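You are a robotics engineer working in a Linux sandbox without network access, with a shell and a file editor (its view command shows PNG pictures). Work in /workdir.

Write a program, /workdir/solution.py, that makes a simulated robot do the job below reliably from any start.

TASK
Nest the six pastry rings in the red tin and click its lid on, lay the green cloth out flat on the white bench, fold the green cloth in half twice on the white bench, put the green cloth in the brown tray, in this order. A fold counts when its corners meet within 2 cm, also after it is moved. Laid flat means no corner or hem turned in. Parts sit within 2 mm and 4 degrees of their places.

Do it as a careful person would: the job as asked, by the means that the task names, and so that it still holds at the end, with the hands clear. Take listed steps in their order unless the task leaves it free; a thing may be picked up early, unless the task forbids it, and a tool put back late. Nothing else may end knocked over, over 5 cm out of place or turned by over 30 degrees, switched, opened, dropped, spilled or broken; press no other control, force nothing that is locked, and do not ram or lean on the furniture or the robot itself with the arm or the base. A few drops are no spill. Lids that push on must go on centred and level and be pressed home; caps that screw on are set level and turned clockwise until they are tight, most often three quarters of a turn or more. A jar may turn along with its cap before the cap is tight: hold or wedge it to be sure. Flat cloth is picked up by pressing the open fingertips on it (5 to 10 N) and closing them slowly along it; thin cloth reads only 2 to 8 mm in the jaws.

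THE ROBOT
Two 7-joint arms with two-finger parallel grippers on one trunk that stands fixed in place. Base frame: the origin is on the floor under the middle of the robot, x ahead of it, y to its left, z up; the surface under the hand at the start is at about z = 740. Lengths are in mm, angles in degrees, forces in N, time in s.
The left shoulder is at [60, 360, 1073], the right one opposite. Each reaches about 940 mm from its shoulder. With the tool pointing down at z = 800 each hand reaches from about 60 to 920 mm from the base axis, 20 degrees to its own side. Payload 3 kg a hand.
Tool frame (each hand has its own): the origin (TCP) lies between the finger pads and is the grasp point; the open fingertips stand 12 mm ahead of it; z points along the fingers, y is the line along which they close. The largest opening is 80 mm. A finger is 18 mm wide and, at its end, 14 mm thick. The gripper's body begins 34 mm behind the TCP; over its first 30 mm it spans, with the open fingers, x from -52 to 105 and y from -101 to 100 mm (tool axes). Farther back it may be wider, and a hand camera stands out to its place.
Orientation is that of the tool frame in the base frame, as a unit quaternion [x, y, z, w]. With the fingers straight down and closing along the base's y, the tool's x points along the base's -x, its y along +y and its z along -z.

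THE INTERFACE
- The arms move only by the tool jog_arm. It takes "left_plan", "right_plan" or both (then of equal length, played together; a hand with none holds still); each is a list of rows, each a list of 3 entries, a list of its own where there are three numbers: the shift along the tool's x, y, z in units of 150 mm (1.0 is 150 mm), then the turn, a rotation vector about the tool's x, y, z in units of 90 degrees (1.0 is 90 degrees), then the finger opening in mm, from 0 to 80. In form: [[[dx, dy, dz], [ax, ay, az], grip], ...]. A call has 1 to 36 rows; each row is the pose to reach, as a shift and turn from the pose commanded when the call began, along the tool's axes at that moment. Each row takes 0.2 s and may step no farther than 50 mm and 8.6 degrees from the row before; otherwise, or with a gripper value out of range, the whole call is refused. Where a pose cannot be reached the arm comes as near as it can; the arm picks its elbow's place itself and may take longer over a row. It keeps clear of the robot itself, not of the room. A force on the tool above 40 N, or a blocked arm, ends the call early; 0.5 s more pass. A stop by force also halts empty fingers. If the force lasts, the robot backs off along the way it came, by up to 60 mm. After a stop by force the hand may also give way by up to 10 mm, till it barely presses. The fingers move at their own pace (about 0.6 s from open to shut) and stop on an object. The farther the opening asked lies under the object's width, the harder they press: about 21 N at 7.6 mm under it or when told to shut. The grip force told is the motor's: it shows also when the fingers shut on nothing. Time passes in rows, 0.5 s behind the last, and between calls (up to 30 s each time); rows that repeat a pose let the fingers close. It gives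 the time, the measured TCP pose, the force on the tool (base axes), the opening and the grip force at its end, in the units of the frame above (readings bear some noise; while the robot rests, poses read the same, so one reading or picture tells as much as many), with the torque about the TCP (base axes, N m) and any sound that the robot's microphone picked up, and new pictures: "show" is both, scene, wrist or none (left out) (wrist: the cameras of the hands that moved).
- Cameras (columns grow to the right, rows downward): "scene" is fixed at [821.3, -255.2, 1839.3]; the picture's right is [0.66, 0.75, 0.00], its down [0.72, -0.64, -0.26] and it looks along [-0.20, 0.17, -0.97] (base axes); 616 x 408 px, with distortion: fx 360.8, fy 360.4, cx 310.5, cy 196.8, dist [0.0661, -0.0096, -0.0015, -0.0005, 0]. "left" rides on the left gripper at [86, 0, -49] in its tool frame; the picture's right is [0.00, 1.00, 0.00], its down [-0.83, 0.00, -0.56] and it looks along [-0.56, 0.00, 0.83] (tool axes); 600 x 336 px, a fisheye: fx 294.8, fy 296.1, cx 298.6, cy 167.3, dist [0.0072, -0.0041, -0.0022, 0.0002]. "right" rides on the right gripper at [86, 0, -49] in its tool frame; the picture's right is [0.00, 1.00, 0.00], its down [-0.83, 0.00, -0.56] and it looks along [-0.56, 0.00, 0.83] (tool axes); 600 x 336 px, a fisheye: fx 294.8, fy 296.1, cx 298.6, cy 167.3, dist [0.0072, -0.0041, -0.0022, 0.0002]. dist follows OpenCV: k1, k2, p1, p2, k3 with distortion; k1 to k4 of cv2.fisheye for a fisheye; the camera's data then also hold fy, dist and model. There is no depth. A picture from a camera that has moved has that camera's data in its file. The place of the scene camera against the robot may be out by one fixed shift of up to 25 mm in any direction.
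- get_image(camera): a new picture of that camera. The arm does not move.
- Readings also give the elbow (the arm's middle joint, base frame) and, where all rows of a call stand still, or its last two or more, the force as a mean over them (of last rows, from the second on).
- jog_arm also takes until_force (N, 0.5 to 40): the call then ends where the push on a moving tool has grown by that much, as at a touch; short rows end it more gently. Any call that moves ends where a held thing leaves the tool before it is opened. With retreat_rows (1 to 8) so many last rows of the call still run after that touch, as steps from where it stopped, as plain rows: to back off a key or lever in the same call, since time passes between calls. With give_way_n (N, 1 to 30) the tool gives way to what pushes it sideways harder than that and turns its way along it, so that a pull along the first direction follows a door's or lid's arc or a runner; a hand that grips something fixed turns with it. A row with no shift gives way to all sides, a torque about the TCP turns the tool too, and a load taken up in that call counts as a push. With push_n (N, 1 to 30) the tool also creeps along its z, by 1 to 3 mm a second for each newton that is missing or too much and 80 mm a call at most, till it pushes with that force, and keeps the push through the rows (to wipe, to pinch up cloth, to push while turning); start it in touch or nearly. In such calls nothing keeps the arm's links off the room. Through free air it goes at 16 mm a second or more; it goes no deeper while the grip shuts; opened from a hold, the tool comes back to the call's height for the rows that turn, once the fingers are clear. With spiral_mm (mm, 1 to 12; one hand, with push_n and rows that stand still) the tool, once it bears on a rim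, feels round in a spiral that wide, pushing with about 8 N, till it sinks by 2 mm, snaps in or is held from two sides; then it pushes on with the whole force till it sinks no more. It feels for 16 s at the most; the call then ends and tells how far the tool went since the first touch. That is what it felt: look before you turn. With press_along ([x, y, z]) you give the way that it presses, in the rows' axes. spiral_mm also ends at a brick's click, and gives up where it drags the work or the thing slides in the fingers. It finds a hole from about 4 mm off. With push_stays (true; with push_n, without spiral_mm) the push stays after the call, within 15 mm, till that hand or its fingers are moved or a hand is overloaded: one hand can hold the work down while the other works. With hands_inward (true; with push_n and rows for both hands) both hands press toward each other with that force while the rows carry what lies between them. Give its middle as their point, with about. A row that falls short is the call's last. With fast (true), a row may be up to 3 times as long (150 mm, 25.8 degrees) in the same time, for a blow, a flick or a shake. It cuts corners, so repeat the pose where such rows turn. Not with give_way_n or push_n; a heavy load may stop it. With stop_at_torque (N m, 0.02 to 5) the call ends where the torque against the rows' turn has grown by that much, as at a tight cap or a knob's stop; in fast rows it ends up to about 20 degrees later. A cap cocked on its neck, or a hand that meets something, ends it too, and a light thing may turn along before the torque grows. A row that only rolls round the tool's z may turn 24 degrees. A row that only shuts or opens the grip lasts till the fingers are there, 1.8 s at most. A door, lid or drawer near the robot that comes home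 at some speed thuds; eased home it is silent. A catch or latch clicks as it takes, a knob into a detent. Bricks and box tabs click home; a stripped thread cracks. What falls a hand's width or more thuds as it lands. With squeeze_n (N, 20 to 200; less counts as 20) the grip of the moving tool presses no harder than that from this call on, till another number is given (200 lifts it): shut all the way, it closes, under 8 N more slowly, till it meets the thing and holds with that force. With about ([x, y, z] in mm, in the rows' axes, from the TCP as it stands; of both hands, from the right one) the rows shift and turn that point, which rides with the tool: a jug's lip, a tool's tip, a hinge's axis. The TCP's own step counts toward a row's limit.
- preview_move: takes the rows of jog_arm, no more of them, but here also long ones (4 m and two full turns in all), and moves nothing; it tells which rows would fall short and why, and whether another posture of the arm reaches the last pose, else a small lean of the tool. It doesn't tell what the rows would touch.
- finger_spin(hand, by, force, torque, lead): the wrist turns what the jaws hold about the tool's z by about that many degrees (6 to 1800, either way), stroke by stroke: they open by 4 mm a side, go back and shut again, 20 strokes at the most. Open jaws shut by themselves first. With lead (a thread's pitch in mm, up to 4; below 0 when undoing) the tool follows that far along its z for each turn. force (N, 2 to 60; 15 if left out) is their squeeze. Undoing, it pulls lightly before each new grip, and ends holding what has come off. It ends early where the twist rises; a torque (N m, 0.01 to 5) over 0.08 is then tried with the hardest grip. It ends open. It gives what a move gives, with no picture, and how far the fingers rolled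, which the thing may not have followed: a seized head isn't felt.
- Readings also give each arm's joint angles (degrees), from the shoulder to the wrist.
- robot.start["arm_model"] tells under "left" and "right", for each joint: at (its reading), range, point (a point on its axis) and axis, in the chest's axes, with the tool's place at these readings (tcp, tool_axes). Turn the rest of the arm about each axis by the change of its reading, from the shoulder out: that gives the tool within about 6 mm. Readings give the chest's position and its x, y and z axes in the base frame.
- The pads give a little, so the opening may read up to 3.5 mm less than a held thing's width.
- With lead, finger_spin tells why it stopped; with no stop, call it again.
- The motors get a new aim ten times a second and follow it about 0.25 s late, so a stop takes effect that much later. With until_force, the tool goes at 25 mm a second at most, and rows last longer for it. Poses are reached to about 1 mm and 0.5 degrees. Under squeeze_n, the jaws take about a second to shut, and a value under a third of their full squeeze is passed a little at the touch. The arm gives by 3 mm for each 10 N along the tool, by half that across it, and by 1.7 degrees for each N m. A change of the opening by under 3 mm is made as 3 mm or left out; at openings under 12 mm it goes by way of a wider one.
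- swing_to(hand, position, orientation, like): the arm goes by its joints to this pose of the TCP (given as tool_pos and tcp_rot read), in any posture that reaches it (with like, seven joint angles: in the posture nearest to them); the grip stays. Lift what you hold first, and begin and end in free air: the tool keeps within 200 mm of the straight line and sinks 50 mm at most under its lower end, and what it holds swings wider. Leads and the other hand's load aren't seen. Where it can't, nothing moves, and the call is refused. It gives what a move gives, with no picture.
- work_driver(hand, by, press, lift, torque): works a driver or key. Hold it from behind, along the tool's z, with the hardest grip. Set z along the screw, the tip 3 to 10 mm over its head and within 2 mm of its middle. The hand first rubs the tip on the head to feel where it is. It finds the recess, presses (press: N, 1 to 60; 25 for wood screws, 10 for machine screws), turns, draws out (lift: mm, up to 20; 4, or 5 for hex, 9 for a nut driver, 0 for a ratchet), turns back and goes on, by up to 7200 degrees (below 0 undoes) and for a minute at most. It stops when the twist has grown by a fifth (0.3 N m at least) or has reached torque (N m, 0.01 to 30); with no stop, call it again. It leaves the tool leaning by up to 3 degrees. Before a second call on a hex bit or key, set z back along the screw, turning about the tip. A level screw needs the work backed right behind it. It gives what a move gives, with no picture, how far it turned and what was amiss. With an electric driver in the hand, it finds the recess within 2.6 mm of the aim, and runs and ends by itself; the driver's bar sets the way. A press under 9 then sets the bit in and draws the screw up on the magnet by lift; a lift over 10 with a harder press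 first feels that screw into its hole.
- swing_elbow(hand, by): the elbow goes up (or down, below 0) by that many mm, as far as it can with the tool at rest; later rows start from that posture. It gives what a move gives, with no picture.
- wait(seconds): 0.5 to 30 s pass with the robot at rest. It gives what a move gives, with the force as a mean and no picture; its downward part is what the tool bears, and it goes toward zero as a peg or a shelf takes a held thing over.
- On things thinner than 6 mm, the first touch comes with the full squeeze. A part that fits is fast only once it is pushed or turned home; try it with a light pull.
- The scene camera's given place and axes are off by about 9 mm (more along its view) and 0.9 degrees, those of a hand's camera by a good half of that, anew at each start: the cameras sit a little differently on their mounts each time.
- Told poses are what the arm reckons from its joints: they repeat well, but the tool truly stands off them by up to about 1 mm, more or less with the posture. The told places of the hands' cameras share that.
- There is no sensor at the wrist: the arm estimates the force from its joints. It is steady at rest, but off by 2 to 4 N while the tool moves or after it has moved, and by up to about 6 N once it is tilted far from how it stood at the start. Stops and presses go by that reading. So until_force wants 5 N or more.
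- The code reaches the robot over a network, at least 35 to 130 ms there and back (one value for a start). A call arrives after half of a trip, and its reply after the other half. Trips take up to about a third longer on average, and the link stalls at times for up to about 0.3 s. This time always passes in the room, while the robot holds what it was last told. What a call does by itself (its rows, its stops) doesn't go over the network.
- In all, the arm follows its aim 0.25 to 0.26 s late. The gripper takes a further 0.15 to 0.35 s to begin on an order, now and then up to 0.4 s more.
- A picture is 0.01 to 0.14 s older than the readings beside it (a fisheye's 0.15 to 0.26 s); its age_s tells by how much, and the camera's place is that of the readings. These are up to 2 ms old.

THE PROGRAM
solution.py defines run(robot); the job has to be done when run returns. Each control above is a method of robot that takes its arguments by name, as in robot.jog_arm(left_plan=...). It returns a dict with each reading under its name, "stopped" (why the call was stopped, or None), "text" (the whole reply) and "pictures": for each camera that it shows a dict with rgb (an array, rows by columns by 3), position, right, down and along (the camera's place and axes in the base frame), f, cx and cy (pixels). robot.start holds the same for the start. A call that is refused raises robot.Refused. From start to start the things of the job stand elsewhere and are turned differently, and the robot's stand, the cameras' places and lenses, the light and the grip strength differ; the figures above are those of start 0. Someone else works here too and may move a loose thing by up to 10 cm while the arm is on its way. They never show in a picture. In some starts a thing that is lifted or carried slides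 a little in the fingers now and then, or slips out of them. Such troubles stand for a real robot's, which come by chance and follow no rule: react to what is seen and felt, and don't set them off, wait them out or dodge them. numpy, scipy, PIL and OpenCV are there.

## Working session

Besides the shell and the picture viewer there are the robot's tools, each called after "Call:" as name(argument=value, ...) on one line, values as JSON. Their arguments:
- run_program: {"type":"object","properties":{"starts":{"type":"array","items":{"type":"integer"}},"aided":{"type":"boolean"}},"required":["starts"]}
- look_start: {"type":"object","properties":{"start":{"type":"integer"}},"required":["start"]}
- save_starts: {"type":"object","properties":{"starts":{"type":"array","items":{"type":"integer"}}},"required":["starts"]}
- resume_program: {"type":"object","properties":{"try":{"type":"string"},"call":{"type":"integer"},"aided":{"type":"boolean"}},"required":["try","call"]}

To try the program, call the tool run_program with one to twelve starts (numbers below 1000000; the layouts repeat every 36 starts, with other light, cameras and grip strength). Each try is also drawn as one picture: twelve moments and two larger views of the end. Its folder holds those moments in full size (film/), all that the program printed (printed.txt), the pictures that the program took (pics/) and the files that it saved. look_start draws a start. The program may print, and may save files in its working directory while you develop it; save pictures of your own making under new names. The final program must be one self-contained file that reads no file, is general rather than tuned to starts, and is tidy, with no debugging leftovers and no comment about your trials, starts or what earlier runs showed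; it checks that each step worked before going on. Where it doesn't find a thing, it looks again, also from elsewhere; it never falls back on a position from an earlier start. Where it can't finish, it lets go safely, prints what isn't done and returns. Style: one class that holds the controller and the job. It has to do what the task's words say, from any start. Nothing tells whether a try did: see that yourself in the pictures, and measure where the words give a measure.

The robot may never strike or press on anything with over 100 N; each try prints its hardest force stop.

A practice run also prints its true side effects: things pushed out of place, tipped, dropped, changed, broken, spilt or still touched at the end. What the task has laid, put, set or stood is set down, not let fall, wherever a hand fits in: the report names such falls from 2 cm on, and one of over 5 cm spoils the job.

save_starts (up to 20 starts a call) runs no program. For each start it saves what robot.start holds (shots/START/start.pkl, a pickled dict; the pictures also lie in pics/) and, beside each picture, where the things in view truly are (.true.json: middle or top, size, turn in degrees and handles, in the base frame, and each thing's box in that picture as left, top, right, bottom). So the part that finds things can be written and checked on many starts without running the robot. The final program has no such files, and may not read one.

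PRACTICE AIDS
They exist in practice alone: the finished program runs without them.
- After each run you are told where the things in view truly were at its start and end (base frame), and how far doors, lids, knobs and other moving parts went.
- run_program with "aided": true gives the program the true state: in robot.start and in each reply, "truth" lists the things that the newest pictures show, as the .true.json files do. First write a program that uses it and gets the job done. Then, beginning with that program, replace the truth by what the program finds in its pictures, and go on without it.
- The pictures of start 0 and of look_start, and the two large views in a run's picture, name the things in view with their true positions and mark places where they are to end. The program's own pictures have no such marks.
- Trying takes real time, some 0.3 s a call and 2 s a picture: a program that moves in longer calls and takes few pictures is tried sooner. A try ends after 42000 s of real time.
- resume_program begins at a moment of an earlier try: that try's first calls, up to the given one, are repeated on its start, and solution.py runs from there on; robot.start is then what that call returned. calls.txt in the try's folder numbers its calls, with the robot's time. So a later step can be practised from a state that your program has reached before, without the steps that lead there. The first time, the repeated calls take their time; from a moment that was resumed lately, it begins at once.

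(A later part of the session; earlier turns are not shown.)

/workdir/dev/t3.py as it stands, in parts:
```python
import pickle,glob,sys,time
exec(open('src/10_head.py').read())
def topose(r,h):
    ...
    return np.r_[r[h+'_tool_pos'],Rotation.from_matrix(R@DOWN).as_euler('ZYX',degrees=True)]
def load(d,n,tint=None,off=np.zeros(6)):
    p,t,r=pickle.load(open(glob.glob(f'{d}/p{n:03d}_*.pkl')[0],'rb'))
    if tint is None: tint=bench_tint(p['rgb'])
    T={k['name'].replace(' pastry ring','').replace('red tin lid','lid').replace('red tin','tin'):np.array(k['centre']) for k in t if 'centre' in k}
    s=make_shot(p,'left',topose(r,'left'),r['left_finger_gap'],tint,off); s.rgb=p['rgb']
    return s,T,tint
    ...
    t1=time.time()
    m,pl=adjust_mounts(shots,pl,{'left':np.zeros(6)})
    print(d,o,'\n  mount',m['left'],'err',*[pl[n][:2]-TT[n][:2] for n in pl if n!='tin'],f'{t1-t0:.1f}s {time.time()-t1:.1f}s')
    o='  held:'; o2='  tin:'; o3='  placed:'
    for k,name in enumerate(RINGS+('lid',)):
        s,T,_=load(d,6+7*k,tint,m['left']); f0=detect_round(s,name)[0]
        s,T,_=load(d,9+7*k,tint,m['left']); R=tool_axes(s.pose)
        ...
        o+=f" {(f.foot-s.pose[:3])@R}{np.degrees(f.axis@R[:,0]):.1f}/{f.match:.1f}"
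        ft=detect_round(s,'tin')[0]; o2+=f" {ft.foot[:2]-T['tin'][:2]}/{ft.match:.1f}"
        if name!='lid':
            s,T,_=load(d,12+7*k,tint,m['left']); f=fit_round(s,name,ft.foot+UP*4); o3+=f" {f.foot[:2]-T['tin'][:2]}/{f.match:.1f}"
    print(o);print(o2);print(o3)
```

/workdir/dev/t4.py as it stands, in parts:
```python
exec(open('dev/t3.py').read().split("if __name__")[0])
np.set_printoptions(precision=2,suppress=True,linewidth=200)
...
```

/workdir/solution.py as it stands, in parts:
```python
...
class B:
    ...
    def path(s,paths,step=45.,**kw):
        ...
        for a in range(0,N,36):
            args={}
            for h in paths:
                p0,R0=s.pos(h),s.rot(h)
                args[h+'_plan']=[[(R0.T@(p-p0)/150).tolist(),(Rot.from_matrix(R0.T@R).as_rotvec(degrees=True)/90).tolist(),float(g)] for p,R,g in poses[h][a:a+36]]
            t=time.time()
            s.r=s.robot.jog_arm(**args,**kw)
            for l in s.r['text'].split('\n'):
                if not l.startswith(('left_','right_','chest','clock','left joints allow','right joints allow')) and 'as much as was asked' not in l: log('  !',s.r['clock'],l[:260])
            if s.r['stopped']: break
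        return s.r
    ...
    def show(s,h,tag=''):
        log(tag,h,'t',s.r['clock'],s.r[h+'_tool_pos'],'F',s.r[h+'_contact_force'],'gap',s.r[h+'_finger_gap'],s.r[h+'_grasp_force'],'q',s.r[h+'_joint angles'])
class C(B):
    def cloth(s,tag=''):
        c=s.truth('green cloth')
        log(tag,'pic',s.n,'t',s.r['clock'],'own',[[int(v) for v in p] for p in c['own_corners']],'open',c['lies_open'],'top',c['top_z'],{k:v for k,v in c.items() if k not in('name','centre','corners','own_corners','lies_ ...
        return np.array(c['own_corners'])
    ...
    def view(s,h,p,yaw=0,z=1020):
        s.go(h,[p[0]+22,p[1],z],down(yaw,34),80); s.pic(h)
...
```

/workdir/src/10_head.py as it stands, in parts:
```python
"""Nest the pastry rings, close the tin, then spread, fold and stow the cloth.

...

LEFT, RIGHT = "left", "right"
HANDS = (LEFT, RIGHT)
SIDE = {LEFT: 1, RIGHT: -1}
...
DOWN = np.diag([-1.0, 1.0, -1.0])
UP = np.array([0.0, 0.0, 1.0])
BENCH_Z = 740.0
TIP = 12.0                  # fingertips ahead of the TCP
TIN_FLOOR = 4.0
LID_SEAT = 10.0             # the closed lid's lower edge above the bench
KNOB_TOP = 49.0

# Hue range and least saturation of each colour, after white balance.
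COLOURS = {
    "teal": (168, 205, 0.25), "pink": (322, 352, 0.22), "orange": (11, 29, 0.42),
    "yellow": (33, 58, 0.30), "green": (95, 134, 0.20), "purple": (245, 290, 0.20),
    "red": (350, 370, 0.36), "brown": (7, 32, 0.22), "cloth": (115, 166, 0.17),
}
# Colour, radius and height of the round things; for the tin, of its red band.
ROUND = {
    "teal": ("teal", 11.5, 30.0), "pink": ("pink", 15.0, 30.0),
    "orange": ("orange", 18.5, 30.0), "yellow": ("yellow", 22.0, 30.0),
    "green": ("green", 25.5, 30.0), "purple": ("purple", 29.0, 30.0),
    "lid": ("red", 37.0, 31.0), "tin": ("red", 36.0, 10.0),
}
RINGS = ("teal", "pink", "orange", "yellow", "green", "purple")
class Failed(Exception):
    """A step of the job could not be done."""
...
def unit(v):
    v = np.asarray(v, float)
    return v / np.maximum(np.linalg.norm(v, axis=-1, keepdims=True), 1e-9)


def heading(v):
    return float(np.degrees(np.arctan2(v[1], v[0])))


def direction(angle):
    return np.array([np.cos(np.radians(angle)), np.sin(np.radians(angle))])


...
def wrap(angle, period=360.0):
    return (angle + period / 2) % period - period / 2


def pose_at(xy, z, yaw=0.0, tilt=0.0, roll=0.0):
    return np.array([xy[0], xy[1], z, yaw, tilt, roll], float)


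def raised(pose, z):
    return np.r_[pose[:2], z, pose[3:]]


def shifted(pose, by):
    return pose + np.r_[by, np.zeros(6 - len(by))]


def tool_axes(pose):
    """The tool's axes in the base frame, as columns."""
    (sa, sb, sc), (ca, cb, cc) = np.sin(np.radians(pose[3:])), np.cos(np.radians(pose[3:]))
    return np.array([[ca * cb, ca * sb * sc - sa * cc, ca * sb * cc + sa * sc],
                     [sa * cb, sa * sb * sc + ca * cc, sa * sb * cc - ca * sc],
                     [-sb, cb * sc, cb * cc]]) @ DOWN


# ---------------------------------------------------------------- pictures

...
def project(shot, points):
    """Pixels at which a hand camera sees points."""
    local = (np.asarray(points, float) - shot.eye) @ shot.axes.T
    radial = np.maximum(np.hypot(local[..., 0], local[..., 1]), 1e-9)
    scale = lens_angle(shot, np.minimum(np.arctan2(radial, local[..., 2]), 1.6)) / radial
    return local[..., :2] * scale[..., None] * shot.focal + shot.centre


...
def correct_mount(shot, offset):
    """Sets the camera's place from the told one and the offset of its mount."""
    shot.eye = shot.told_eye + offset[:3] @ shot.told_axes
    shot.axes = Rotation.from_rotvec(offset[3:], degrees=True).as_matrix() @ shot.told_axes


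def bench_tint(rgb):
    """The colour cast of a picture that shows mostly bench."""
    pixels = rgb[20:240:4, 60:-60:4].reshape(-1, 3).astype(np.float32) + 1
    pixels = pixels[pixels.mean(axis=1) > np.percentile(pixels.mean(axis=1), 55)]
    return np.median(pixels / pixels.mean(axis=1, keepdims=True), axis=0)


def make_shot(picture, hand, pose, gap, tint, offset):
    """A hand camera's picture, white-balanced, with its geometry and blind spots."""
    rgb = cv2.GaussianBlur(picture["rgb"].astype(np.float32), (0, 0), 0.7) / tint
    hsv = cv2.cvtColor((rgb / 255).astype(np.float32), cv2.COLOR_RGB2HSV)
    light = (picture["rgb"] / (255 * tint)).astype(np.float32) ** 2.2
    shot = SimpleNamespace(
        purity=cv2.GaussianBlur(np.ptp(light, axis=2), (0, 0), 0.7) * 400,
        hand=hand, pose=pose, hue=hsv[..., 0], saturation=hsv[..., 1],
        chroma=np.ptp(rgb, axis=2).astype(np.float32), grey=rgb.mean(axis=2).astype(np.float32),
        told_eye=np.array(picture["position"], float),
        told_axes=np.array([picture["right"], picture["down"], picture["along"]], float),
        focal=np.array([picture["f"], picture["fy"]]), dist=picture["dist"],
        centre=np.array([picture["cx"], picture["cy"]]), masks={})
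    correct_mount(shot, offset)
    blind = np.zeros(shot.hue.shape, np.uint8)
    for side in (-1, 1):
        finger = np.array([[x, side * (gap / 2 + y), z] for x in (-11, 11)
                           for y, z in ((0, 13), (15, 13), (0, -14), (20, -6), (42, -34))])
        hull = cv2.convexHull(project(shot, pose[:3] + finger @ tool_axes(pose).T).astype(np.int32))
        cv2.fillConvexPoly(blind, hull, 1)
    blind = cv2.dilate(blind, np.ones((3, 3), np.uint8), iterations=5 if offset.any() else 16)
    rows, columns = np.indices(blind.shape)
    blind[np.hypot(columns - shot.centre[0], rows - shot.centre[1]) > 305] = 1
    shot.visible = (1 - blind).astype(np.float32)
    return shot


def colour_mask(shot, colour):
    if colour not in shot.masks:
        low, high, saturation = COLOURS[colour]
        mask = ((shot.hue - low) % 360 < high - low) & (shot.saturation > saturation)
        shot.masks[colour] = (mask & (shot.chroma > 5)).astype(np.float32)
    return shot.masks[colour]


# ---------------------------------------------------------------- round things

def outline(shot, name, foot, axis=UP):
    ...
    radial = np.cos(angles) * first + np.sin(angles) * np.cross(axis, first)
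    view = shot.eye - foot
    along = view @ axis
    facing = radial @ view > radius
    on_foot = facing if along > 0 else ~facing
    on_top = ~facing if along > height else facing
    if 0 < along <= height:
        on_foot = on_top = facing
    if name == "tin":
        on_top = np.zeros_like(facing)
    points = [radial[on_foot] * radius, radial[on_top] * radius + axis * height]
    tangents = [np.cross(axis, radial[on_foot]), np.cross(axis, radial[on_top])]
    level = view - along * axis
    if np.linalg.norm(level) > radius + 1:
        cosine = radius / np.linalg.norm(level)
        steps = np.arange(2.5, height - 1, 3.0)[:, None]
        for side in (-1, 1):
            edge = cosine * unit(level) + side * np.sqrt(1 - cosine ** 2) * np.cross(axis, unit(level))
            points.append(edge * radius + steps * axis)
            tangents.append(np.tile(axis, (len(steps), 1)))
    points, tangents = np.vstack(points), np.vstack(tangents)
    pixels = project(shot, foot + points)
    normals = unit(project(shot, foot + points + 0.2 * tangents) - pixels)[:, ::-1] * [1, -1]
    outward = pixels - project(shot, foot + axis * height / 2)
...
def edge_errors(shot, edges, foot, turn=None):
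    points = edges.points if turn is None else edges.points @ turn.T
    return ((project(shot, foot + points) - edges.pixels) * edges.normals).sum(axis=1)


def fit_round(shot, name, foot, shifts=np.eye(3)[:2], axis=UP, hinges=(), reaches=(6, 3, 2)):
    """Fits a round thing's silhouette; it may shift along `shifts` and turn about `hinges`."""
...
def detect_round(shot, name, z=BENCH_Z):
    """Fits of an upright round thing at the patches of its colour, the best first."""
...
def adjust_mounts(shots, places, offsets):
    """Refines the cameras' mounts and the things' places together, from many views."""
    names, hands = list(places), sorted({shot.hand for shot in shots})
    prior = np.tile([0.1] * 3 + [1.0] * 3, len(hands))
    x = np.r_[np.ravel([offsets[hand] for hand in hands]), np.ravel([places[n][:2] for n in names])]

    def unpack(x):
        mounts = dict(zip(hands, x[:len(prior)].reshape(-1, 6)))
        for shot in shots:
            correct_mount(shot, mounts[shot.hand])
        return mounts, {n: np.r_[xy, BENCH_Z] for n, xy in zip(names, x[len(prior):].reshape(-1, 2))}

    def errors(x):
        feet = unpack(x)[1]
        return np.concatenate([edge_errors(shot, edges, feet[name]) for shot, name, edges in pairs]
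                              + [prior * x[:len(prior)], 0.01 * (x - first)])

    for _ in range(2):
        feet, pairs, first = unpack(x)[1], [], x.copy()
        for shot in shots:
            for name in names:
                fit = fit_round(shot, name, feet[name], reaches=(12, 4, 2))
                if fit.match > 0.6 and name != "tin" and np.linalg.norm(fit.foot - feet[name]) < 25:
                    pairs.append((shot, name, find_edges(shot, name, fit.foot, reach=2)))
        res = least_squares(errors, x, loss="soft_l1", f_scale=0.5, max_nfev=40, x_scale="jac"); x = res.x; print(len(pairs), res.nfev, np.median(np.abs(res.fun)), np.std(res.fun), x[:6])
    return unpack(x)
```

```bash
cd /workdir; python3 - <<'E'
s=open('src/10_head.py').read()
s=s.replace("offset[3:], degrees=True).as_matrix() @ shot.told_axes","offset[3:6], degrees=True).as_matrix() @ shot.told_axes\n    shot.fringe = offset[6]")
s=s.replace('"""Sets the camera\'s place from the told one and the offset of its mount."""','"""Applies a calibration: the mount\'s shift and turn, and how far blur moves an edge."""')
s=s.replace("* edges.normals).sum(axis=1)\n","* edges.normals).sum(axis=1) + shot.fringe\n")
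s=s.replace("np.tile([0.1] * 3 + [1.0] * 3, len(hands))","np.tile([0.1] * 3 + [1.0] * 4, len(hands))").replace("reshape(-1, 6)","reshape(-1, 7)")
s=s.replace("print(len(pairs), res.nfev, np.median(np.abs(res.fun)), np.std(res.fun), x[:6])","globals().update(RES=(len(pairs), np.median(np.abs(res.fun)).round(2)))")
s=s.replace("** 2.2","** GAM").replace("LEFT, RIGHT = ","GAM=float(sys.argv[1])\nLEFT, RIGHT = ")
open('src/10_head.py','w').write(s)
s=open('dev/t3.py').read()
s=s.replace('np.zeros(6)','np.zeros(7)').replace('[:2]:\n',':\n').replace('))[:2]:',')):')
s=s.replace("    m,pl=adjust","    shots+=[load(d,n,tint)[0] for n in (6,13,20,27)]\n    m,pl=adjust")
s=s.replace("print(d,o,'\\n  mount'","print(d[-7:],RES,'mount'").replace("; f0=detect_round(s,name)[0]","")
s=s.replace("ft=detect_round(s,'tin')[0]","ft=fit_round(s,'tin',np.r_[T['tin'][:2],740])").replace("print(o);print(o2);print(o3)","\n    if len(sys.argv)>2: print(o);print(o2);print(o3)")
open('dev/t3.py','w').write(s)
E
python3 dev/t3.py 1;  python3 dev/t3.py 2.2 v
```

```text
_start1 (38, np.float64(0.6)) mount [ 0.6 -8.4  6.1  0.5  0.   0.2 -0.7] err [-0.1  0.5] [-0.2  0.3] [-3.4  1. ] [-1.8  1.4] [-2.9 -0. ] [-1.3  1.9] [-1.9 -0.2] 1.1s 1.8s
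start10 (42, np.float64(0.49)) mount [-3.  -0.7 -7.9  0.4 -0.1 -0.  -0.4] err [ 0.7 -0.5] [1.4 0.2] [0.7 0.2] [0.8 0. ] [ 0.8 -0.2] [1.5 0.3] [-0.  -0.7] 1.0s 1.6s
start15 (37, np.float64(0.68)) mount [-2.1  0.7  2.3  0.5 -0.7 -0.3 -0.4] err [-1.5 -0.6] [-2.  -1.2] [-1.  -0.1] [-1.2  0.5] [-1.7 -0.9] [-0.4 -0.9] [-2.4 -0.9] 1.0s 1.6s
start17 (39, np.float64(0.48)) mount [-1.  -2.   1.4  0.7  0.5 -0.6 -0.4] err [ 0.4 -1. ] [-2.1 -0.3] [-1.7  0.8] [-1.9 -0.2] [-1.5  0. ] [-1.1  0.1] [ 0.5 -1.2] 1.0s 1.7s
start24 (40, np.float64(0.35)) mount [ 2.4 -4.6  2.2  0.3 -0.6  0.2 -0.5] err [-1.5 -0.2] [-1.4  0.3] [-2.  -0.2] [-1.  -0.2] [-0.5 -0.9] [-1.3 -0.4] [-2.1 -1. ] 0.9s 1.7s
_start3 (44, np.float64(0.43)) mount [-3.1  2.3  1.   0.2 -0.7 -0.1 -0.4] err [-0.2 -1. ] [-0.6 -0.4] [-0.2 -0.5] [-0.3 -1.1] [ 0.4 -0.7] [-0.2 -1. ] [-0.2 -0.3] 1.2s 1.6s
_start5 (43, np.float64(0.49)) mount [ 3.6 -7.9  2.1 -0.  -0.6 -0.1 -0.5] err [ 0.9 -0.6] [ 0.3 -0.7] [ 0.1 -1.2] [ 0.3 -0.4] [ 0.2 -0.7] [1.8 0.2] [ 0.7 -1.6] 0.9s 1.7s
_start6 (41, np.float64(0.56)) mount [ 0.9 -0.7  5.9 -0.2 -0.3  0.4 -0.4] err [ 0.6 -1.3] [-0.4 -0.3] [-0.3 -1.1] [-0.1 -1.1] [-0.7 -1. ] [2.1 1.2] [-0.6  0.2] 1.0s 1.7s
_start1 (37, np.float64(0.65)) mount [ 0.7 -8.9  6.   0.6  0.1  0.2 -0.3] err [-0.3  0.6] [0.  0.1] [-3.7  1. ] [-2.   1.4] [-3.3  0.1] [-1.2  2.2] [-2.1 -0.5] 1.1s 1.5s
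  held: [ 3.2  1.3 32.2]5.0/1.0 [ 3.7  0.6 33.4]-0.8/1.0 [ 3.7  0.9 32.7]-0.3/1.0 [ 3.9  0.9 32.5]0.7/1.0 [ 4.   1.4 33.7]0.4/0.9 [ 4.1  1.4 33.4]1.0/0.9 [ 2.7  1.3 48.1]-0.1/0.9
  tin: [-3.8  1.1]/0.8 [-2.7  0.4]/0.9 [-1.7 -0.5]/0.8 [-1.8  1.2]/0.8 [-3.   1.1]/0.9 [-3.   0.8]/0.8 [-2.4  0.6]/0.9
  placed: [-2.7  0.5]/0.5 [-3.3  0.4]/0.6 [-3.7  1.9]/0.4 [-4.   1.2]/0.7 [-0.   0.8]/0.2 [-5.7  0.1]/0.5
start10 (41, np.float64(0.53)) mount [-3.  -1.1 -7.6  0.5 -0.1  0.   0. ] err [ 0.7 -0.6] [1.4 0.1] [0.5 0.2] [ 0.6 -0. ] [ 0.6 -0.2] [1.5 0.3] [ 0.1 -1.2] 1.0s 1.6s
  held: [-0.7 -0.2 33.1]7.0/0.9 [-1.4 -0.4 33.5]-1.9/1.0 [-0.8  0.1 32.9]-0.5/0.9 [ 0.5  0.1 33.1]-0.6/1.0 [-0.7 -0.1 33.1]0.7/0.9 [-0.9  0.  33.7]0.6/0.9 [-0.7 -0.5 48.2]-0.5/0.8
  tin: [ 0.7 -0.2]/0.8 [ 0.5 -0.4]/0.9 [ 0.7 -0.3]/0.9 [-0.2 -0.4]/1.0 [ 0.9 -0.8]/0.9 [ 1.8 -1. ]/0.9 [1.7 0. ]/0.9
  placed: [-1.   0.4]/0.4 [-1.2  0.2]/0.6 [-1.1  0.5]/0.5 [-0.8  0.4]/0.6 [-1.3  0. ]/0.5 [0.  0.1]/0.6
start15 (36, np.float64(0.72)) mount [-2.1  0.8  2.7  0.4 -0.7 -0.2 -0. ] err [-1.3 -0.7] [-1.8 -1.2] [-0.9 -0.1] [-1.5  0.5] [-1.9 -1. ] [-0.6 -0.8] [-1.8 -0.6] 0.9s 1.4s
  held: [ 0.8 -0.5 33.5]5.4/0.8 [ 1.5 -1.2 33.7]-1.6/0.9 [ 0.4 -0.7 32.8]0.7/0.9 [ 1.2 -0.8 33.4]-0.0/1.0 [-0.1 -0.4 34.9]1.0/0.9 [-0.3 -0.6 34.3]0.8/0.9 [-0.2 -1.  49.3]-0.4/0.9
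  tin: [-1.6  0. ]/0.8 [ 0.3 -1.4]/0.8 [ 1.7 -1.3]/0.8 [0.9 0.1]/0.9 [ 0.8 -1.4]/0.8 [-0.9 -0.3]/0.8 [ 2.6 -1.5]/0.8
  placed: [-1.8 -0. ]/0.2 [-1.3 -0. ]/0.5 [ 0.1 -0.5]/0.3 [-2.   0.1]/0.3 [ 3.7 -0.3]/0.2 [-3.7 -1.1]/0.3
start17 (40, np.float64(0.54)) mount [-1.  -2.2  1.2  0.8  0.5 -0.5 -0. ] err [ 0.4 -0.8] [-2.1 -0.4] [-1.8  0.8] [-1.8 -0.3] [-2.  -0.1] [-1.4  0.3] [ 0.8 -1. ] 0.9s 1.5s
  held: [ 1.1 -0.3 32.3]5.8/0.8 [ 1.8 -1.2 34.2]-0.7/1.0 [ 0.2 -0.3 33.1]0.2/1.0 [ 2.2 -0.2 32.7]0.6/1.0 [ 1.5 -0.3 33.9]1.0/0.9 [ 0.1 -0.2 33.8]0.4/0.8 [-0.  -0.1 48.4]-0.3/0.9
  tin: [-1.5  0.6]/0.8 [-1.3 -1.2]/0.8 [ 0.7 -1.1]/0.8 [-0.9  0.1]/0.8 [-0.9 -1.3]/0.8 [ 0.2 -0.1]/0.8 [-1.9  1.6]/0.9
  placed: [-1.7  0.5]/0.5 [-1.1  1.7]/0.4 [-0.4 -0.2]/0.4 [-1.8  0.1]/0.4 [2.6 0.5]/0.2 [-3.7  0.8]/0.5
start24 (38, np.float64(0.37)) mount [ 2.2 -4.7  2.5  0.3 -0.6  0.2 -0. ] err [-1.5 -0.4] [-1.3  0.3] [-1.8 -0.3] [-0.8 -0.3] [-0.5 -0.6] [-1.3 -0.5] [-2.2 -0.9] 0.9s 1.5s
  held: [ 0.4 -0.6 34.2]4.2/0.8 [ 0.9 -0.2 33.4]-0.6/1.0 [ 2.1  0.3 33.9]-0.4/1.0 [ 1.   0.2 33.8]-0.4/1.0 [ 0.3  0.3 33.8]1.1/0.9 [ 0.6  0.3 33.7]0.6/1.0 [ 0.5 -0.2 49.6]-0.7/0.8
  tin: [ 0.1 -1.2]/0.9 [-0.8 -0.4]/0.8 [-2.5  0.2]/0.8 [-1.3  0.1]/0.9 [-1.1 -0.6]/0.9 [-1.6  0.8]/0.9 [-0.6 -0.6]/0.8
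  placed: [-3.  1.]/0.5 [-1.1  0.5]/0.4 [-2.9  0.2]/0.3 [-2.7  0.6]/0.4 [2.4 1.8]/0.2 [-4.5  0.2]/0.5
_start3 (45, np.float64(0.48)) mount [-3.   2.   1.2  0.3 -0.7 -0.1 -0. ] err [-0.2 -0.8] [-0.6 -0.5] [-0.3 -0.4] [-0.4 -1.1] [ 0.2 -0.7] [-0.1 -1. ] [-0.4 -0.5] 1.2s 1.8s
  held: [-0.8 -0.1 34.4]3.9/0.8 [-0.9 -0.5 35.4]-0.3/1.0 [-0.4 -0.5 33.4]-0.4/1.0 [-0.6 -0.4 33.9]-0.5/1.0 [-1.3 -0.2 34.4]0.4/0.9 [-0.5 -0.7 34.2]1.1/0.9 [-1.2 -0.9 50.3]-0.6/0.8
  tin: [-0.7  0.7]/0.9 [-0. -0.]/1.0 [-0.   0.5]/1.0 [0.4 0.1]/0.9 [-0.2  0.6]/1.0 [-0.1 -0.1]/0.8 [ 0.5 -0.7]/1.0
  placed: [-1.2 -0.7]/0.5 [ 0.2 -0.6]/0.5 [ 0. -1.]/0.4 [0.  0.1]/0.4 [ 4.  -0.6]/0.2 [-1.5 -1.1]/0.5
_start5 (42, np.float64(0.55)) mount [ 3.7 -8.1  2.2 -0.  -0.6 -0.1 -0.1] err [ 0.8 -0.5] [ 0.1 -0.6] [ 0.2 -1.2] [ 0.3 -0.5] [ 0.1 -0.8] [1.6 0.4] [ 0.3 -1.3] 0.9s 2.3s
  held: [-1.3 -1.5 34.6]6.8/0.9 [-1.3 -0.6 33.5]-1.3/1.0 [-1.3 -0.7 33.2]-0.4/1.0 [ 0.1 -1.4 34.8]-1.3/1.0 [-1.  -0.7 34.8]-0.8/0.9 [-1.2 -1.2 35.2]0.1/1.0 [-3.4 -1.  49.8]-0.0/0.8
  tin: [ 2.2 -0.5]/0.8 [ 1.6 -1.2]/0.8 [ 0.9 -1.1]/0.9 [ 1.4 -1.1]/0.8 [ 2.  -2.4]/0.8 [ 1.1 -0.5]/0.8 [ 1.4 -0.7]/0.8
  placed: [-0.3  0.1]/0.4 [0.2 0.6]/0.3 [0.9 0.5]/0.4 [ 2.4 -0.8]/0.3 [-2.  -0.5]/0.4 [-2.1  0.3]/0.5
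_start6 (36, np.float64(0.59)) mount [ 1.1 -0.6  6.4 -0.3 -0.3  0.4  0.1] err [ 0.6 -1.2] [-0.3 -0.3] [-0.1 -1.1] [-0.2 -1.2] [-0.7 -0.7] [1.7 0.4] [-0.7 -0.8] 0.9s 1.6s
  held: [-0.8 -0.7 33.9]2.7/0.7 [-0.2  0.  33. ]0.3/0.0 [-0.4 -0.2 33.3]0.0/0.9 [-0.1 -0.4 32.4]-0.4/0.9 [ 4.9 -0.7 34.4]-0.4/0.8 [-1.4 -0.3 35.2]-0.4/0.6 [-1.4 -0.3 49.5]-1.5/0.8
  tin: [ 2.5 -0.3]/0.7 [ 3.1 -2.1]/0.6 [1.4 1.3]/0.8 [1.9 0.8]/0.7 [ 2.2 -0.6]/0.7 [1.4 0.4]/0.8 [0.6 0.3]/0.7
  placed: [-2.2  0.5]/0.5 [ 3.1 -2.1]/0.0 [ 1.8 -1.5]/0.3 [-1.7 -1.1]/0.5 [0.7 1.8]/0.2 [ 6.1 -3. ]/0.3
```

```bash
cd /workdir
python3 - <<'E'
s=open('src/10_head.py').read()
s=s.replace("GAM=float(sys.argv[1])\n","").replace("** GAM","** 2.2")
s=s.replace("""        res = least_squares(errors, x, loss="soft_l1", f_scale=0.5, max_nfev=40, x_scale="jac"); x = res.x; globals().update(RES=(len(pairs), np.median(np.abs(res.fun)).round(2)))
    return unpack(x)""","""        result = least_squares(errors, x, loss="soft_l1", f_scale=0.5, max_nfev=30, x_scale="jac")
        x = result.x
    return *unpack(x), float(np.median(np.abs(result.fun)))""")
s=s.replace("    for _ in range(2):\n        feet, pairs","    for slack in (25, 6):\n        feet, pairs").replace("feet[name]) < 25","feet[name]) < slack")
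s=s.replace("""    if name == "tin":
        on_top = np.zeros_like(facing)
""","""    if name == "tin":
        on_top = np.zeros_like(facing)
    nested = name in RINGS and abs(foot[2] - BENCH_Z - TIN_FLOOR) < 1e-6
    if nested:                              # the tin hides the lower part of the wall
        on_foot = np.zeros_like(facing)
""").replace("steps = np.arange(2.5, height - 1, 3.0)[:, None]","steps = np.arange(17.5 if nested else 2.5, height - 1, 3.0)[:, None]")
s=s.replace("""KNOB_TOP = 49.0
""","""KNOB_TOP = 49.0
KNOB = 22.0
SAFE_Z = 880.0              # a hand at this height clears all that lies on the bench

CELL = 2.0                  # maps of the bench: rows along x, columns along y
MAP_ORIGIN = np.array([150.0, -760.0])
MAP_SHAPE = (460, 720)
""")
s=s.replace("""# ---------------------------------------------------------------- round things
""","""def to_cells(xy):
    \"\"\"Map pixels (column, row) of places on the bench.\"\"\"
    return ((np.asarray(xy)[..., :2] - MAP_ORIGIN) / CELL)[..., ::-1]


def to_bench(cells):
    return np.asarray(cells, float)[..., ::-1] * CELL + MAP_ORIGIN


def map_of(shot, image, z=BENCH_Z + 2):
    \"\"\"An image of a shot, laid out on the bench's map.\"\"\"
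    if z not in shot.lookups:
        xy = to_bench(np.indices(MAP_SHAPE)[::-1].transpose(1, 2, 0))
        shot.lookups[z] = project(shot, np.dstack([xy, np.full(MAP_SHAPE, z)])).astype(np.float32)
    return cv2.remap(image, shot.lookups[z], None, cv2.INTER_LINEAR)


def disc(size):
    return cv2.getStructuringElement(cv2.MORPH_ELLIPSE, (size, size))


# ---------------------------------------------------------------- round things
""").replace("masks={})","masks={}, lookups={})")
open('src/10_head.py','w').write(s)
E
cat > src/30_control.py <<'E'


class Job:
    """The robot's controller and the job."""

    def __init__(self, robot):
        self.robot = robot
        self.state = robot.start
        chest = np.array(self.state["chest position"])
        self.shoulder = {h: chest + self.state["arm_model"][h]["point"][0] for h in HANDS}
        self.grip = {hand: 80.0 for hand in HANDS}
        self.mount = {hand: np.zeros(7) for hand in HANDS}
        self.tint = {}
        self.places = {}
        self.nested = []
        self.pile = np.zeros((0, 2))
        self.snapped = False

    # ------------------------------------------------------------ arms

    def pose(self, hand):
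        """The hand's pose, with its yaw unwound as far as the wrist is."""
        position = np.array(self.state[hand + "_tool_pos"], float)
        axes = Rotation.from_quat(self.state[hand + "_tcp_rot"]).as_matrix()
        yaw, tilt, roll = Rotation.from_matrix(axes @ DOWN).as_euler("ZYX", degrees=True)
        wound = self.bearing(hand, position) + SIDE[hand] * self.state[hand + "_joint angles"][6]
        return np.r_[position, wound + wrap(yaw - wound), tilt, roll]

    def gap(self, hand):
        return self.state[hand + "_finger_gap"]

    def bearing(self, hand, xy):
        return heading(xy[:2] - self.shoulder[hand][:2])

    def slack(self, hand, pose):
        """How far a pose lies within the arm's reach and the wrist's range; below 0, outside."""
        axis = tool_axes(pose)[:, 2]
        wrist = pose[:3] - 207 * axis - self.shoulder[hand]
        depth = wrist @ axis
        span = np.hypot(np.linalg.norm(wrist - depth * axis) - 88, depth)
        twist = SIDE[hand] * (pose[3] - self.bearing(hand, pose))
        return min(712 - span, span - 245, 2 * (twist + 192), 2 * (102 - twist))

    def path_slack(self, hand, poses):
        return min(self.slack(hand, a + (b - a) * t) for a, b in zip(poses, poses[1:])
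                   for t in np.linspace(0, 1, 9)[1:])

    def move(self, paths, speed=220.0, dwell=0, **options):
        """Takes hands through lists of poses together; tells whether they got there."""
        poses = {hand: [self.pose(hand)] for hand in paths}
        for goals in zip(*paths.values()):
            steps = [goal - poses[hand][-1] for hand, goal in zip(paths, goals)]
            count = int(np.ceil(max(max(np.linalg.norm(step[:3]) / (0.2 * speed),
                                        (np.linalg.norm(step[3:5]) + abs(step[5])) / 8, 1e-3)
                                    for step in steps)))
            for hand, step in zip(paths, steps):
                start = poses[hand][-1]
                poses[hand] += [start + step * (i + 1) / count for i in range(count)]
        poses = {hand: rows[1:] + rows[-1:] * dwell for hand, rows in poses.items()}
        for first in range(0, len(next(iter(poses.values()))), 36):
            chunk = {hand: rows[first:first + 36] for hand, rows in poses.items()}
            self.jog({hand: self.rows(hand, rows) for hand, rows in chunk.items()}, **options)
            if self.state["stopped"] or any(np.linalg.norm(self.pose(hand)[:3] - rows[-1][:3]) > 16
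                                            for hand, rows in chunk.items()):
                return False
        return True

    def rows(self, hand, poses):
        here = self.pose(hand)
        axes = tool_axes(here)
        return [[((pose[:3] - here[:3]) @ axes / 150).tolist(),
                 (Rotation.from_matrix(axes.T @ tool_axes(pose)).as_rotvec(degrees=True) / 90).tolist(),
                 self.grip[hand]] for pose in poses]

    def jog(self, plans, **options):
        self.state = self.robot.jog_arm(**{h + "_plan": rows for h, rows in plans.items()}, **options)
        self.snapped |= any(line.startswith("heard") and ("snap" in line or "click" in line)
                            for line in self.state["text"].splitlines())

    def go(self, hand, *poses, **options):
        return self.move({hand: poses}, **options)

    def settle(self, hand, pose):
        """Goes to a pose close by, as exactly as the arm can."""
        for _ in range(3):
            self.go(hand, pose, speed=120, dwell=1)
            if np.linalg.norm(self.pose(hand)[:2] - pose[:2]) < 0.4:
                break

    def fingers(self, hands, *openings, **options):
        """Takes the fingers through these openings while the hands stand still."""
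        openings = [float(np.clip(opening, 0, 80)) for opening in openings]
        self.jog({hand: [[[0, 0, 0], [0, 0, 0], opening] for opening in openings] for hand in hands},
                 **options)
        self.grip.update({hand: openings[-1] for hand in hands})

    def route(self, hand, start, goal, z):
        """Poses that lead from start to goal at the height z or above, within reach."""
        ends = [raised(start, max(start[2], z)), raised(goal, max(goal[2], z))]
        routes = [ends]
        bearings = [self.bearing(hand, end) for end in ends]
        for radius in (560, 460, 660):
            easy = [np.r_[self.shoulder[hand][:2] + radius * direction(bearing), end[2:]]
                    for bearing, end in zip(bearings, ends)]
            routes.append([ends[0], *easy, ends[1]])
        return max(routes, key=lambda poses: min(self.path_slack(hand, poses), 0)) + [goal]

    def travel(self, hand, goal, z=SAFE_Z, **options):
        poses = self.route(hand, self.pose(hand), goal, z)
        moving = [b for a, b in zip([self.pose(hand)] + poses, poses) if np.abs(b - a).max() > 1]
        return self.go(hand, *(moving or [goal]), **options)

    def park(self, hand):
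        """Takes a hand out of the other's way."""
        rest = pose_at([400, SIDE[hand] * 470], 1060)
        if np.linalg.norm(self.pose(hand) - rest) > 10:
            self.travel(hand, rest)
            self.straighten(hand)

    def straighten(self, hand):
        """Brings the elbow back on top if it has wandered off."""
        joints = self.state[hand + "_joint angles"]
        if abs(joints[2]) > 45 or abs(joints[4]) > 60:
            pose = self.pose(hand)
            bearing = self.bearing(hand, pose)
            like = [-SIDE[hand] * bearing, 0, 0, 135, 0, 45, SIDE[hand] * (pose[3] - bearing)]
            try:
                self.state = self.robot.swing_to(
                    hand=hand, position=pose[:3].tolist(),
                    orientation=self.state[hand + "_tcp_rot"], like=[float(q) for q in like])
            except self.robot.Refused:
                pass

    # ------------------------------------------------------------ cameras

    def shoot(self, hand):
        picture = self.robot.get_image(camera=hand)["pictures"][hand]
        if hand not in self.tint:
            self.tint[hand] = bench_tint(picture["rgb"])
        return make_shot(picture, hand, self.pose(hand), self.gap(hand), self.tint[hand], self.mount[hand])

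    def look_from(self, hand, pose, z=SAFE_Z):
        self.travel(hand, pose, z, dwell=3)
        return self.shoot(hand)

    def view_pose(self, hand, xy, height, yaw=0.0):
        """A pose within reach from which the camera, about this high, has xy in mid view."""
        for tilt in (30, 20, 10, 0, -10):
            pose = pose_at(xy, BENCH_Z, yaw, tilt)
            axes = tool_axes(pose)
            ray = axes @ unit([-0.44, 0.0, 0.90])
            pose[:3] += ray * height / ray[2] - axes @ [86.0, 0.0, -49.0]
            if self.slack(hand, pose) > 15:
                return pose
        middle = self.shoulder[hand][:2] + 520 * direction(self.bearing(hand, pose))
        if np.linalg.norm(middle - xy) < 30:
            return pose_at(middle, 1000, 0, 20)
        return self.view_pose(hand, xy + 30 * unit(middle - xy), height, yaw)
E
cat > src/40_rings.py <<'E'

    # ------------------------------------------------------------ finding the tin and its rings

    def survey(self, names):
        """Looks over the bench until these things are found; returns the pictures."""
        views = [((420, 280), 380, 0), ((700, 280), 380, 0), ((560, 130), 330, -85),
                 ((560, 420), 330, -85), ((800, 100), 260, 0), ((800, 430), 260, 0),
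                 ((330, 100), 260, 0), ((330, 430), 260, 0), ((560, -150), 330, -30)]
        self.park(RIGHT)
        shots, found = [], {name: [] for name in names}
        for xy, height, yaw in views:
            shots.append(self.look_from(LEFT, self.view_pose(LEFT, np.array(xy), height, yaw)))
            for name in names:
                found[name] += detect_round(shots[-1], name)
            best = {}
            for name in names:
                fits = [fit for fit in found[name] if name != "tin" or not any(
                    np.linalg.norm(fit.foot - lid.foot) < 45 and lid.match > 0.7
                    for shot in shots for lid in detect_round(shot, "lid"))]
                fits = [fit for fit in fits if fit.match > (0.5 if name == "tin" else 0.62)]
                if fits:
                    best[name] = max(fits, key=lambda fit: sum(
                        other.match * other.count for other in fits
                        if np.linalg.norm(other.foot - fit.foot) < 20) + fit.match).foot
            if len(best) == len(names) and len(shots) >= 2:
                break
        self.places.update(best)
        missing = [name for name in names if name not in best]
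        if missing:
            raise Failed("not found on the bench: " + ", ".join(missing))
        return shots

    def calibrate(self, shots):
        """Finds how the hand cameras sit on their mounts, from views of the rings all round."""
        rings = np.array([self.places[name][:2] for name in RINGS])
        middle = (rings.mean(axis=0) + [560, 280]) / 2
        near = min(rings, key=lambda xy: np.linalg.norm(xy - [560, 250]))
        for yaw, xy, height in ((80, middle, 270), (80, near, 140), (-5, near, 140),
                                (-90, near, 140), (-175, near, 140), (-175, middle, 270)):
            yaw += self.bearing(LEFT, xy)
            shots.append(self.look_from(LEFT, self.view_pose(LEFT, xy, height, yaw), z=830))
        self.park(LEFT)
        near = min(rings, key=lambda xy: np.linalg.norm(xy - [430, 0]))
        for yaw, xy, height in ((0, (middle + near) / 2, 330), (0, near, 170), (90, near, 170),
                                (-80, near, 200)):
            yaw += self.bearing(RIGHT, xy)
            shots.append(self.look_from(RIGHT, self.view_pose(RIGHT, xy, height, yaw)))
        self.park(RIGHT)
        mounts, self.places, _ = adjust_mounts(shots, self.places, self.mount)
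        self.mount.update(mounts)
        green = sum(map_of(shot, colour_mask(shot, "cloth") * shot.visible, BENCH_Z + 25) for shot in shots[:2])
        green = cv2.morphologyEx((green > 0.5).astype(np.uint8), cv2.MORPH_OPEN, disc(9))
        self.pile = to_bench(np.argwhere(green[::6, ::6])[:, ::-1] * 6)

    def locate(self, shot, name):
        """Updates a thing's place from a close picture; gives how far off it was, or None."""
        known = self.places[name]
        fit = fit_round(shot, name, known)
        if fit.match < 0.6 or np.linalg.norm(fit.foot - known) > 6:
            rival = {"tin": "lid", "lid": "tin"}.get(name)
            fits = [fit for fit in [fit] + detect_round(shot, name)
                    if fit.match >= 0.6 and np.linalg.norm(fit.foot - known) < 130
                    and (rival is None or np.linalg.norm(fit.foot - self.places[rival]) > 40)]
            if not fits:
                return None
            fit = max(fits, key=lambda fit: fit.match * fit.count)
        self.places[name] = fit.foot
        return float(np.linalg.norm(fit.foot - known))

    # ------------------------------------------------------------ moving the rings and the lid

    @staticmethod
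    def width(name):
        return KNOB if name == "lid" else 2 * ROUND[name][1]

    @staticmethod
    def hold_height(name):
        """The TCP above the foot of a held thing."""
        return 47.0 if name == "lid" else 33.0

    def obstacles(self, skip):
        """Rows of x, y, radius and top of what stands on the bench."""
        rows = []
        for name, foot in self.places.items():
            if name not in skip and name not in self.nested:
                rows.append([*foot[:2], ROUND[name][1], BENCH_Z + (34 if name == "tin" else 31)])
                if name == "lid":
                    rows.append([*foot[:2], KNOB / 2, BENCH_Z + KNOB_TOP])
        return np.reshape(rows, (-1, 4))

    def clearance(self, pose, opening, skip):
        """The least distance of the hand's parts from the things round about."""
        fingers = [[x, side * (opening / 2 + y), z] for x in (-9, 9) for side in (-1, 1)
                   for y, z in ((0, TIP), (14, TIP), (20, -4), (30, -18))]
        body = [[x, y, -34] for x in (-52, -20, 20, 60, 105) for y in range(-100, 101, 25)]
        points = pose[:3] + np.array(fingers + body) @ tool_axes(pose).T
        things = np.vstack([self.obstacles(skip),
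                            np.c_[self.pile, np.tile([-8, BENCH_Z + 40], (len(self.pile), 1))]])
        level = np.linalg.norm(points[:, None, :2] - things[:, :2], axis=2) - things[:, 2]
        return float(np.maximum(level, 2 * (points[:, None, 2] - things[:, 3])).min(initial=100))

    def best_grasp(self, name, foot, tilt):
        """The cost and pose of the best grasp, with this tilt, of a thing whose foot is there."""
        options = [(np.inf, None)]
        bearing = self.bearing(LEFT, foot)
        skip = (name, "tin") if foot[2] > BENCH_Z else (name,)
        for twist in range(-180, 91, 15):
            pose = pose_at(foot, foot[2] + self.hold_height(name), bearing + twist, tilt)
            slack = min(self.slack(LEFT, pose), self.slack(LEFT, shifted(pose, 60 * UP)),
                        self.slack(LEFT, self.close_view(pose)))
            room = self.clearance(pose, self.width(name) + 12, skip) if slack > 0 else 0
            if room > 2:
                options.append((abs(twist) / 30 + tilt / 3 + max(0, 16 - room) + max(0, 25 - slack) / 3, pose))
        return min(options, key=lambda option: option[0])

    def close_view(self, grasp):
        """A pose above a grasp from which the camera sees the thing's side well."""
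        axes = tool_axes(grasp)
        offset = np.linalg.norm((axes @ [86.0, 0.0, -49.0])[:2])
        aside = np.sqrt(max(0.0, 84.0 ** 2 - offset ** 2)) * axes[:, 1]
        return min((shifted(grasp, side * aside + 48 * UP) for side in (-1, 1)),
                   key=lambda pose: abs(np.linalg.norm(pose[:2] - self.shoulder[LEFT][:2]) - 550))

    def seat(self, name):
        return self.places["tin"] + UP * (LID_SEAT if name == "lid" else TIN_FLOOR)

    def plan_transfer(self, name):
        """The grasp of a thing, and where it goes: onto the tin or, failing that, nearer."""
        def plans(target):
            for tilt in (0, 10, 19, 27):
                pick, place = (self.best_grasp(name, foot, tilt) for foot in (self.places[name], target))
                yield pick[0] + place[0], pick[1], place[1]

        cost, pick, place = min(plans(self.seat(name)), key=lambda plan: plan[0])
        if np.isfinite(cost):
            return pick, place, True
        cost, pick, place = min(plans(self.free_spot(name)), key=lambda plan: plan[0])
        if not np.isfinite(cost):
            raise Failed(f"no way to grasp the {name} one")
        return pick, place, False

    def free_spot(self, name):
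        """A place in easy reach, between the things, that is as far from them all as can be."""
        things = np.vstack([self.obstacles((name,))[:, :2], self.pile])
        middle = np.mean([foot[:2] for foot in self.places.values()], axis=0)
        spots = [middle + [dx, dy] for dx in range(-80, 81, 20) for dy in range(-120, 121, 20)]
        best = max(spots, key=lambda xy: min(np.linalg.norm(things - xy, axis=1).min(), 130)
                   - abs(np.linalg.norm(xy - self.shoulder[LEFT][:2]) - 560) / 5)
        return np.r_[best, BENCH_Z]

    def pick_up(self, name):
        """Takes a ring or the lid; gives the plan for it."""
        for _ in range(5):
            pick, place, final = self.plan_transfer(name)
            self.grip[LEFT] = min(self.width(name) + 12, 80.0)
            off = self.locate(self.look_from(LEFT, self.close_view(pick), z=840), name)
            if off is None:
                self.survey([name])
            elif off < 8:
                break
        else:
            raise Failed(f"the {name} one was not where it was seen")
        pick[:2] = self.places[name][:2]
        self.go(LEFT, shifted(pick, 45 * UP), shifted(pick, 22 * UP), speed=150)
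        if not self.go(LEFT, pick, until_force=8):
            raise Failed(f"the fingers met something on the way to the {name} one")
        self.fingers([LEFT], 0, squeeze_n=40 if name == "lid" else 22)
        if abs(self.gap(LEFT) - self.width(name) + 1) > 3.5:
            raise Failed(f"the grasp of the {name} one missed")
        return place, final

    def carry(self, name, goal):
        """Carries a held thing to a pose, no higher than the things on the way call for."""
        start = self.pose(LEFT)
        track = np.array([a[:2] + (b[:2] - a[:2]) * t for poses in [self.route(LEFT, start, goal, goal[2])]
                          for a, b in zip(poses, poses[1:]) for t in np.linspace(0, 1, 25)])
        things = np.vstack([self.obstacles((name,)), [[0, 0, 0, BENCH_Z + 34]],
                            np.c_[self.pile, np.tile([0, BENCH_Z + 70], (len(self.pile), 1))]])
        distance = np.linalg.norm(track[:, None] - things[:, :2], axis=2).min(axis=0) - things[:, 2]
        top = things[distance < ROUND[name][1] + 15, 3].max(initial=BENCH_Z + 34)
        z = top + 9 + self.hold_height(name)
        self.go(LEFT, raised(start, z), speed=150, dwell=1)
        if not self.state["stopped"]:
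            self.travel(LEFT, goal, z, speed=180, dwell=3)
        if abs(self.gap(LEFT) - self.width(name) + 1) > 4 or self.state["stopped"]:
            raise Failed(f"the {name} one slipped")

    def held(self, shot, name):
        """The fit of the thing in the fingers."""
        axes = tool_axes(shot.pose)
        fits = (fit_round(shot, name, shot.pose[:3] - UP * (self.hold_height(name) + sunk), np.eye(3),
                          hinges=[axes[:, 1]] if name != "teal" else [], reaches=(14, 6, 2))
                for sunk in (0, 6))
        return max(fits, key=lambda fit: fit.match)

    def aim(self, name, place):
        """Brings a held thing over the tin; gives the pose at which it would sit in its seat."""
        for _ in range(5):
            place[:2] = self.places["tin"][:2]
            self.carry(name, self.close_view(place)) if _ == 0 else self.travel(LEFT, self.close_view(place), 0, dwell=3)
            shot = self.shoot(LEFT)
            off = self.locate(shot, "tin")
            if off is None:
                self.survey(["tin"])
                place = self.best_grasp(name, self.seat(name), place[4])[1]
                if place is None:
                    break
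            elif off < 4:
                fit = self.held(shot, name)
                if fit.match < 0.55:
                    break
                return np.r_[self.seat(name) + shot.pose[:3] - fit.foot, shot.pose[3:]]
        raise Failed(f"the {name} one could not be brought over the tin")

    def release(self, name):
        self.fingers([LEFT], self.width(name) + 10, squeeze_n=200)
        self.go(LEFT, shifted(self.pose(LEFT), 40 * UP), speed=150)

    def set_down(self, name, pose):
        """Sets a held thing on the bench."""
        self.carry(name, shifted(pose, 45 * UP))
        self.go(LEFT, shifted(pose, -6 * UP), until_force=6)
        self.places[name] = np.r_[pose[:2], BENCH_Z]
        self.release(name)

    def lower_into_seat(self, name, seated):
        """Lowers a held thing from clear above the rings; tells whether it went all the way."""
        above = shifted(seated, (30 if name == "lid" else 36) * UP)
        self.go(LEFT, raised(above, max(above[2], self.pose(LEFT)[2] - 5)), speed=150)
        self.settle(LEFT, above)
        self.go(LEFT, shifted(seated, -4 * UP), until_force=6)
        return self.pose(LEFT)[2] < seated[2] + (7 if name == "lid" else 3.5)

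    def bring_to_tin(self, name):
        """Picks a thing up and lowers it into its seat; the hand still holds it."""
        place, final = self.pick_up(name)
        if not final:
            self.set_down(name, place)
            place, final = self.pick_up(name)
        for _ in range(4):
            if final and self.lower_into_seat(name, self.aim(name, place)):
                return
        raise Failed(f"the {name} one did not go into its seat")

    def centre_ring(self, name):
        """Checks that the ring just placed stands in the middle of the tin, and shifts it if not."""
        for _ in range(4):
            grasp = self.best_grasp(name, self.seat(name), round(self.pose(LEFT)[4]))[1]
            shot = self.look_from(LEFT, self.close_view(grasp), z=0)
            fit = fit_round(shot, name, self.seat(name)) if self.locate(shot, "tin") is not None else None
            if fit is None or fit.match < 0.4:
                raise Failed(f"the {name} ring is not seen in the tin")
            error = self.seat(name) - fit.foot
            if np.linalg.norm(error) < 1.2:
                return
            grasp[:2] = fit.foot[:2]
            self.settle(LEFT, shifted(grasp, 22 * UP))
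            self.go(LEFT, grasp, until_force=8)
            self.fingers([LEFT], 0, squeeze_n=22)
            self.settle(LEFT, shifted(grasp, error + 3 * UP))
            self.go(LEFT, shifted(grasp, error - 3 * UP), until_force=6)
            self.release(name)

    def nest_ring(self, name):
        self.bring_to_tin(name)
        self.release(name)
        self.nested.append(name)
        self.centre_ring(name)

    def close_tin(self):
        self.snapped = False
        self.bring_to_tin("lid")
        for force in (20, 27, 30):
            if not self.snapped:
                self.fingers([LEFT], *[0] * 8, push_n=force)
        if not self.snapped:
            self.go(LEFT, shifted(self.pose(LEFT), -4 * UP), until_force=6)
        self.release("lid")
        self.nested.append("lid")
        if not self.snapped:
            raise Failed("the lid did not click")

    def fill_tin(self):
        self.calibrate(self.survey(list(ROUND)))
        for name in RINGS:
            self.nest_ring(name)
        self.close_tin()
E
cat > dev/dev.py <<'E'


import pickle, time, traceback
np.set_printoptions(precision=1, suppress=True, linewidth=220)
def log(*a):
    with open('log.txt','a') as f: print(*a,file=f)
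def tname(n): return n.replace(' pastry ring','').replace('red tin lid','lid').replace('red tin','tin').replace('green cloth','cloth')
class Dev(Job):
    n=0
    def __init__(s,robot):
        super().__init__(robot); s.T={}; s.see(robot.start); s.t0=time.time()
    def see(s,r):
        for t in r.get('truth') or []: s.T[tname(t['name'])]=t
    def log(s,*a): log(f"[{s.state['clock']:.0f}s p{s.n}]",*a)
    def jog(s,plans,**o):
        super().jog(plans,**o)
        for l in s.state['text'].split('\n'):
            if not l.startswith(('left_','right_','chest','clock','left joints allow','right joints allow')) and 'as much as was asked' not in l: s.log('  !',l[:200])
    def shoot(s,hand):
        real=s.robot.get_image; box={}
        class P:
            def get_image(_,camera):
                box['r']=real(camera=camera); return box['r']
        rob=s.robot; s.robot=P()
        try: shot=super().shoot(hand)
        finally: s.robot=rob
        s.n+=1; s.see(box['r']); shot.n=s.n
        pickle.dump((box['r']['pictures'][hand],box['r'].get('truth'),dict(hand=hand,pose=shot.pose,gap=s.gap(hand),tint=s.tint[hand],mount=s.mount[hand])),open(f'p{s.n:03d}_{hand}.pkl','wb'))
        return shot
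    def scene(s):
        r=s.robot.get_image(camera='scene'); s.n+=1; s.see(r)
        pickle.dump((r['pictures']['scene'],r.get('truth'),{}),open(f'p{s.n:03d}_scene.pkl','wb'))
def traced(name,show=lambda s,a,r:''):
    f=getattr(Job,name)
    def g(s,*a,**k):
        try: r=f(s,*a,**k)
        except Failed as e:
            s.log(name,'FAILED',e); raise
        s.log(name,*[x for x in a if isinstance(x,str)],show(s,a,r)); return r
    setattr(Dev,name,g)
def guarded(s,f):
    try: f()
    except Failed as e: s.log('FAILED',e); print('FAILED',e)
    except Exception: s.log(traceback.format_exc()); print(traceback.format_exc()[-400:])
    s.log('END real',int(time.time()-s.t0))
E
cat > dev/e4.py <<'E'
def terr(s,n): return (s.places[n][:2]-s.T[n]['centre'][:2]) if n in s.T else ''
traced('survey',lambda s,a,r:f"{len(r)} views")
traced('calibrate',lambda s,a,r:f"{s.mount} {[terr(s,n) for n in s.places]}".replace('array',''))
_am=adjust_mounts
def adjust_mounts(*a):
    r=_am(*a); log('resid',r[2]); return r
traced('locate',lambda s,a,r:f"off {r} err {terr(s,a[1])}")
traced('pick_up',lambda s,a,r:f"{s.pose(LEFT)} gap {s.gap(LEFT)} {r}")
traced('held',lambda s,a,r:f"{(r.foot-a[0].pose[:3])@tool_axes(a[0].pose)} ax {np.degrees(r.axis[:2])} m {r.match:.2f}")
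traced('lower_into_seat',lambda s,a,r:f"{r} {s.pose(LEFT)-a[1]}")
_fr=fit_round
def fit_round(shot,name,foot,*a,**k):
    r=_fr(shot,name,foot,*a,**k)
    if foot[2]==744: log('   nested fit',name,r.foot-foot,round(r.match,2))
    return r
traced('centre_ring',lambda s,a,r:f"TRUE {np.array(s.T[a[0]]['centre'])-s.T['tin']['centre']}" if s.T else '')
traced('close_tin')
def run(robot):
    s=Dev(robot); guarded(s,s.fill_tin)
E
cat > build.sh <<'E'
#!/bin/bash
cd /workdir
if [ -n "$1" ]; then cat src/[1-8]*.py dev/dev.py "$@" > solution.py; else cat src/*.py > solution.py; fi
python3 -m py_compile solution.py && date
E
chmod +x build.sh; ./build.sh dev/e4.py
```

```text
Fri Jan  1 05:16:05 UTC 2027
```

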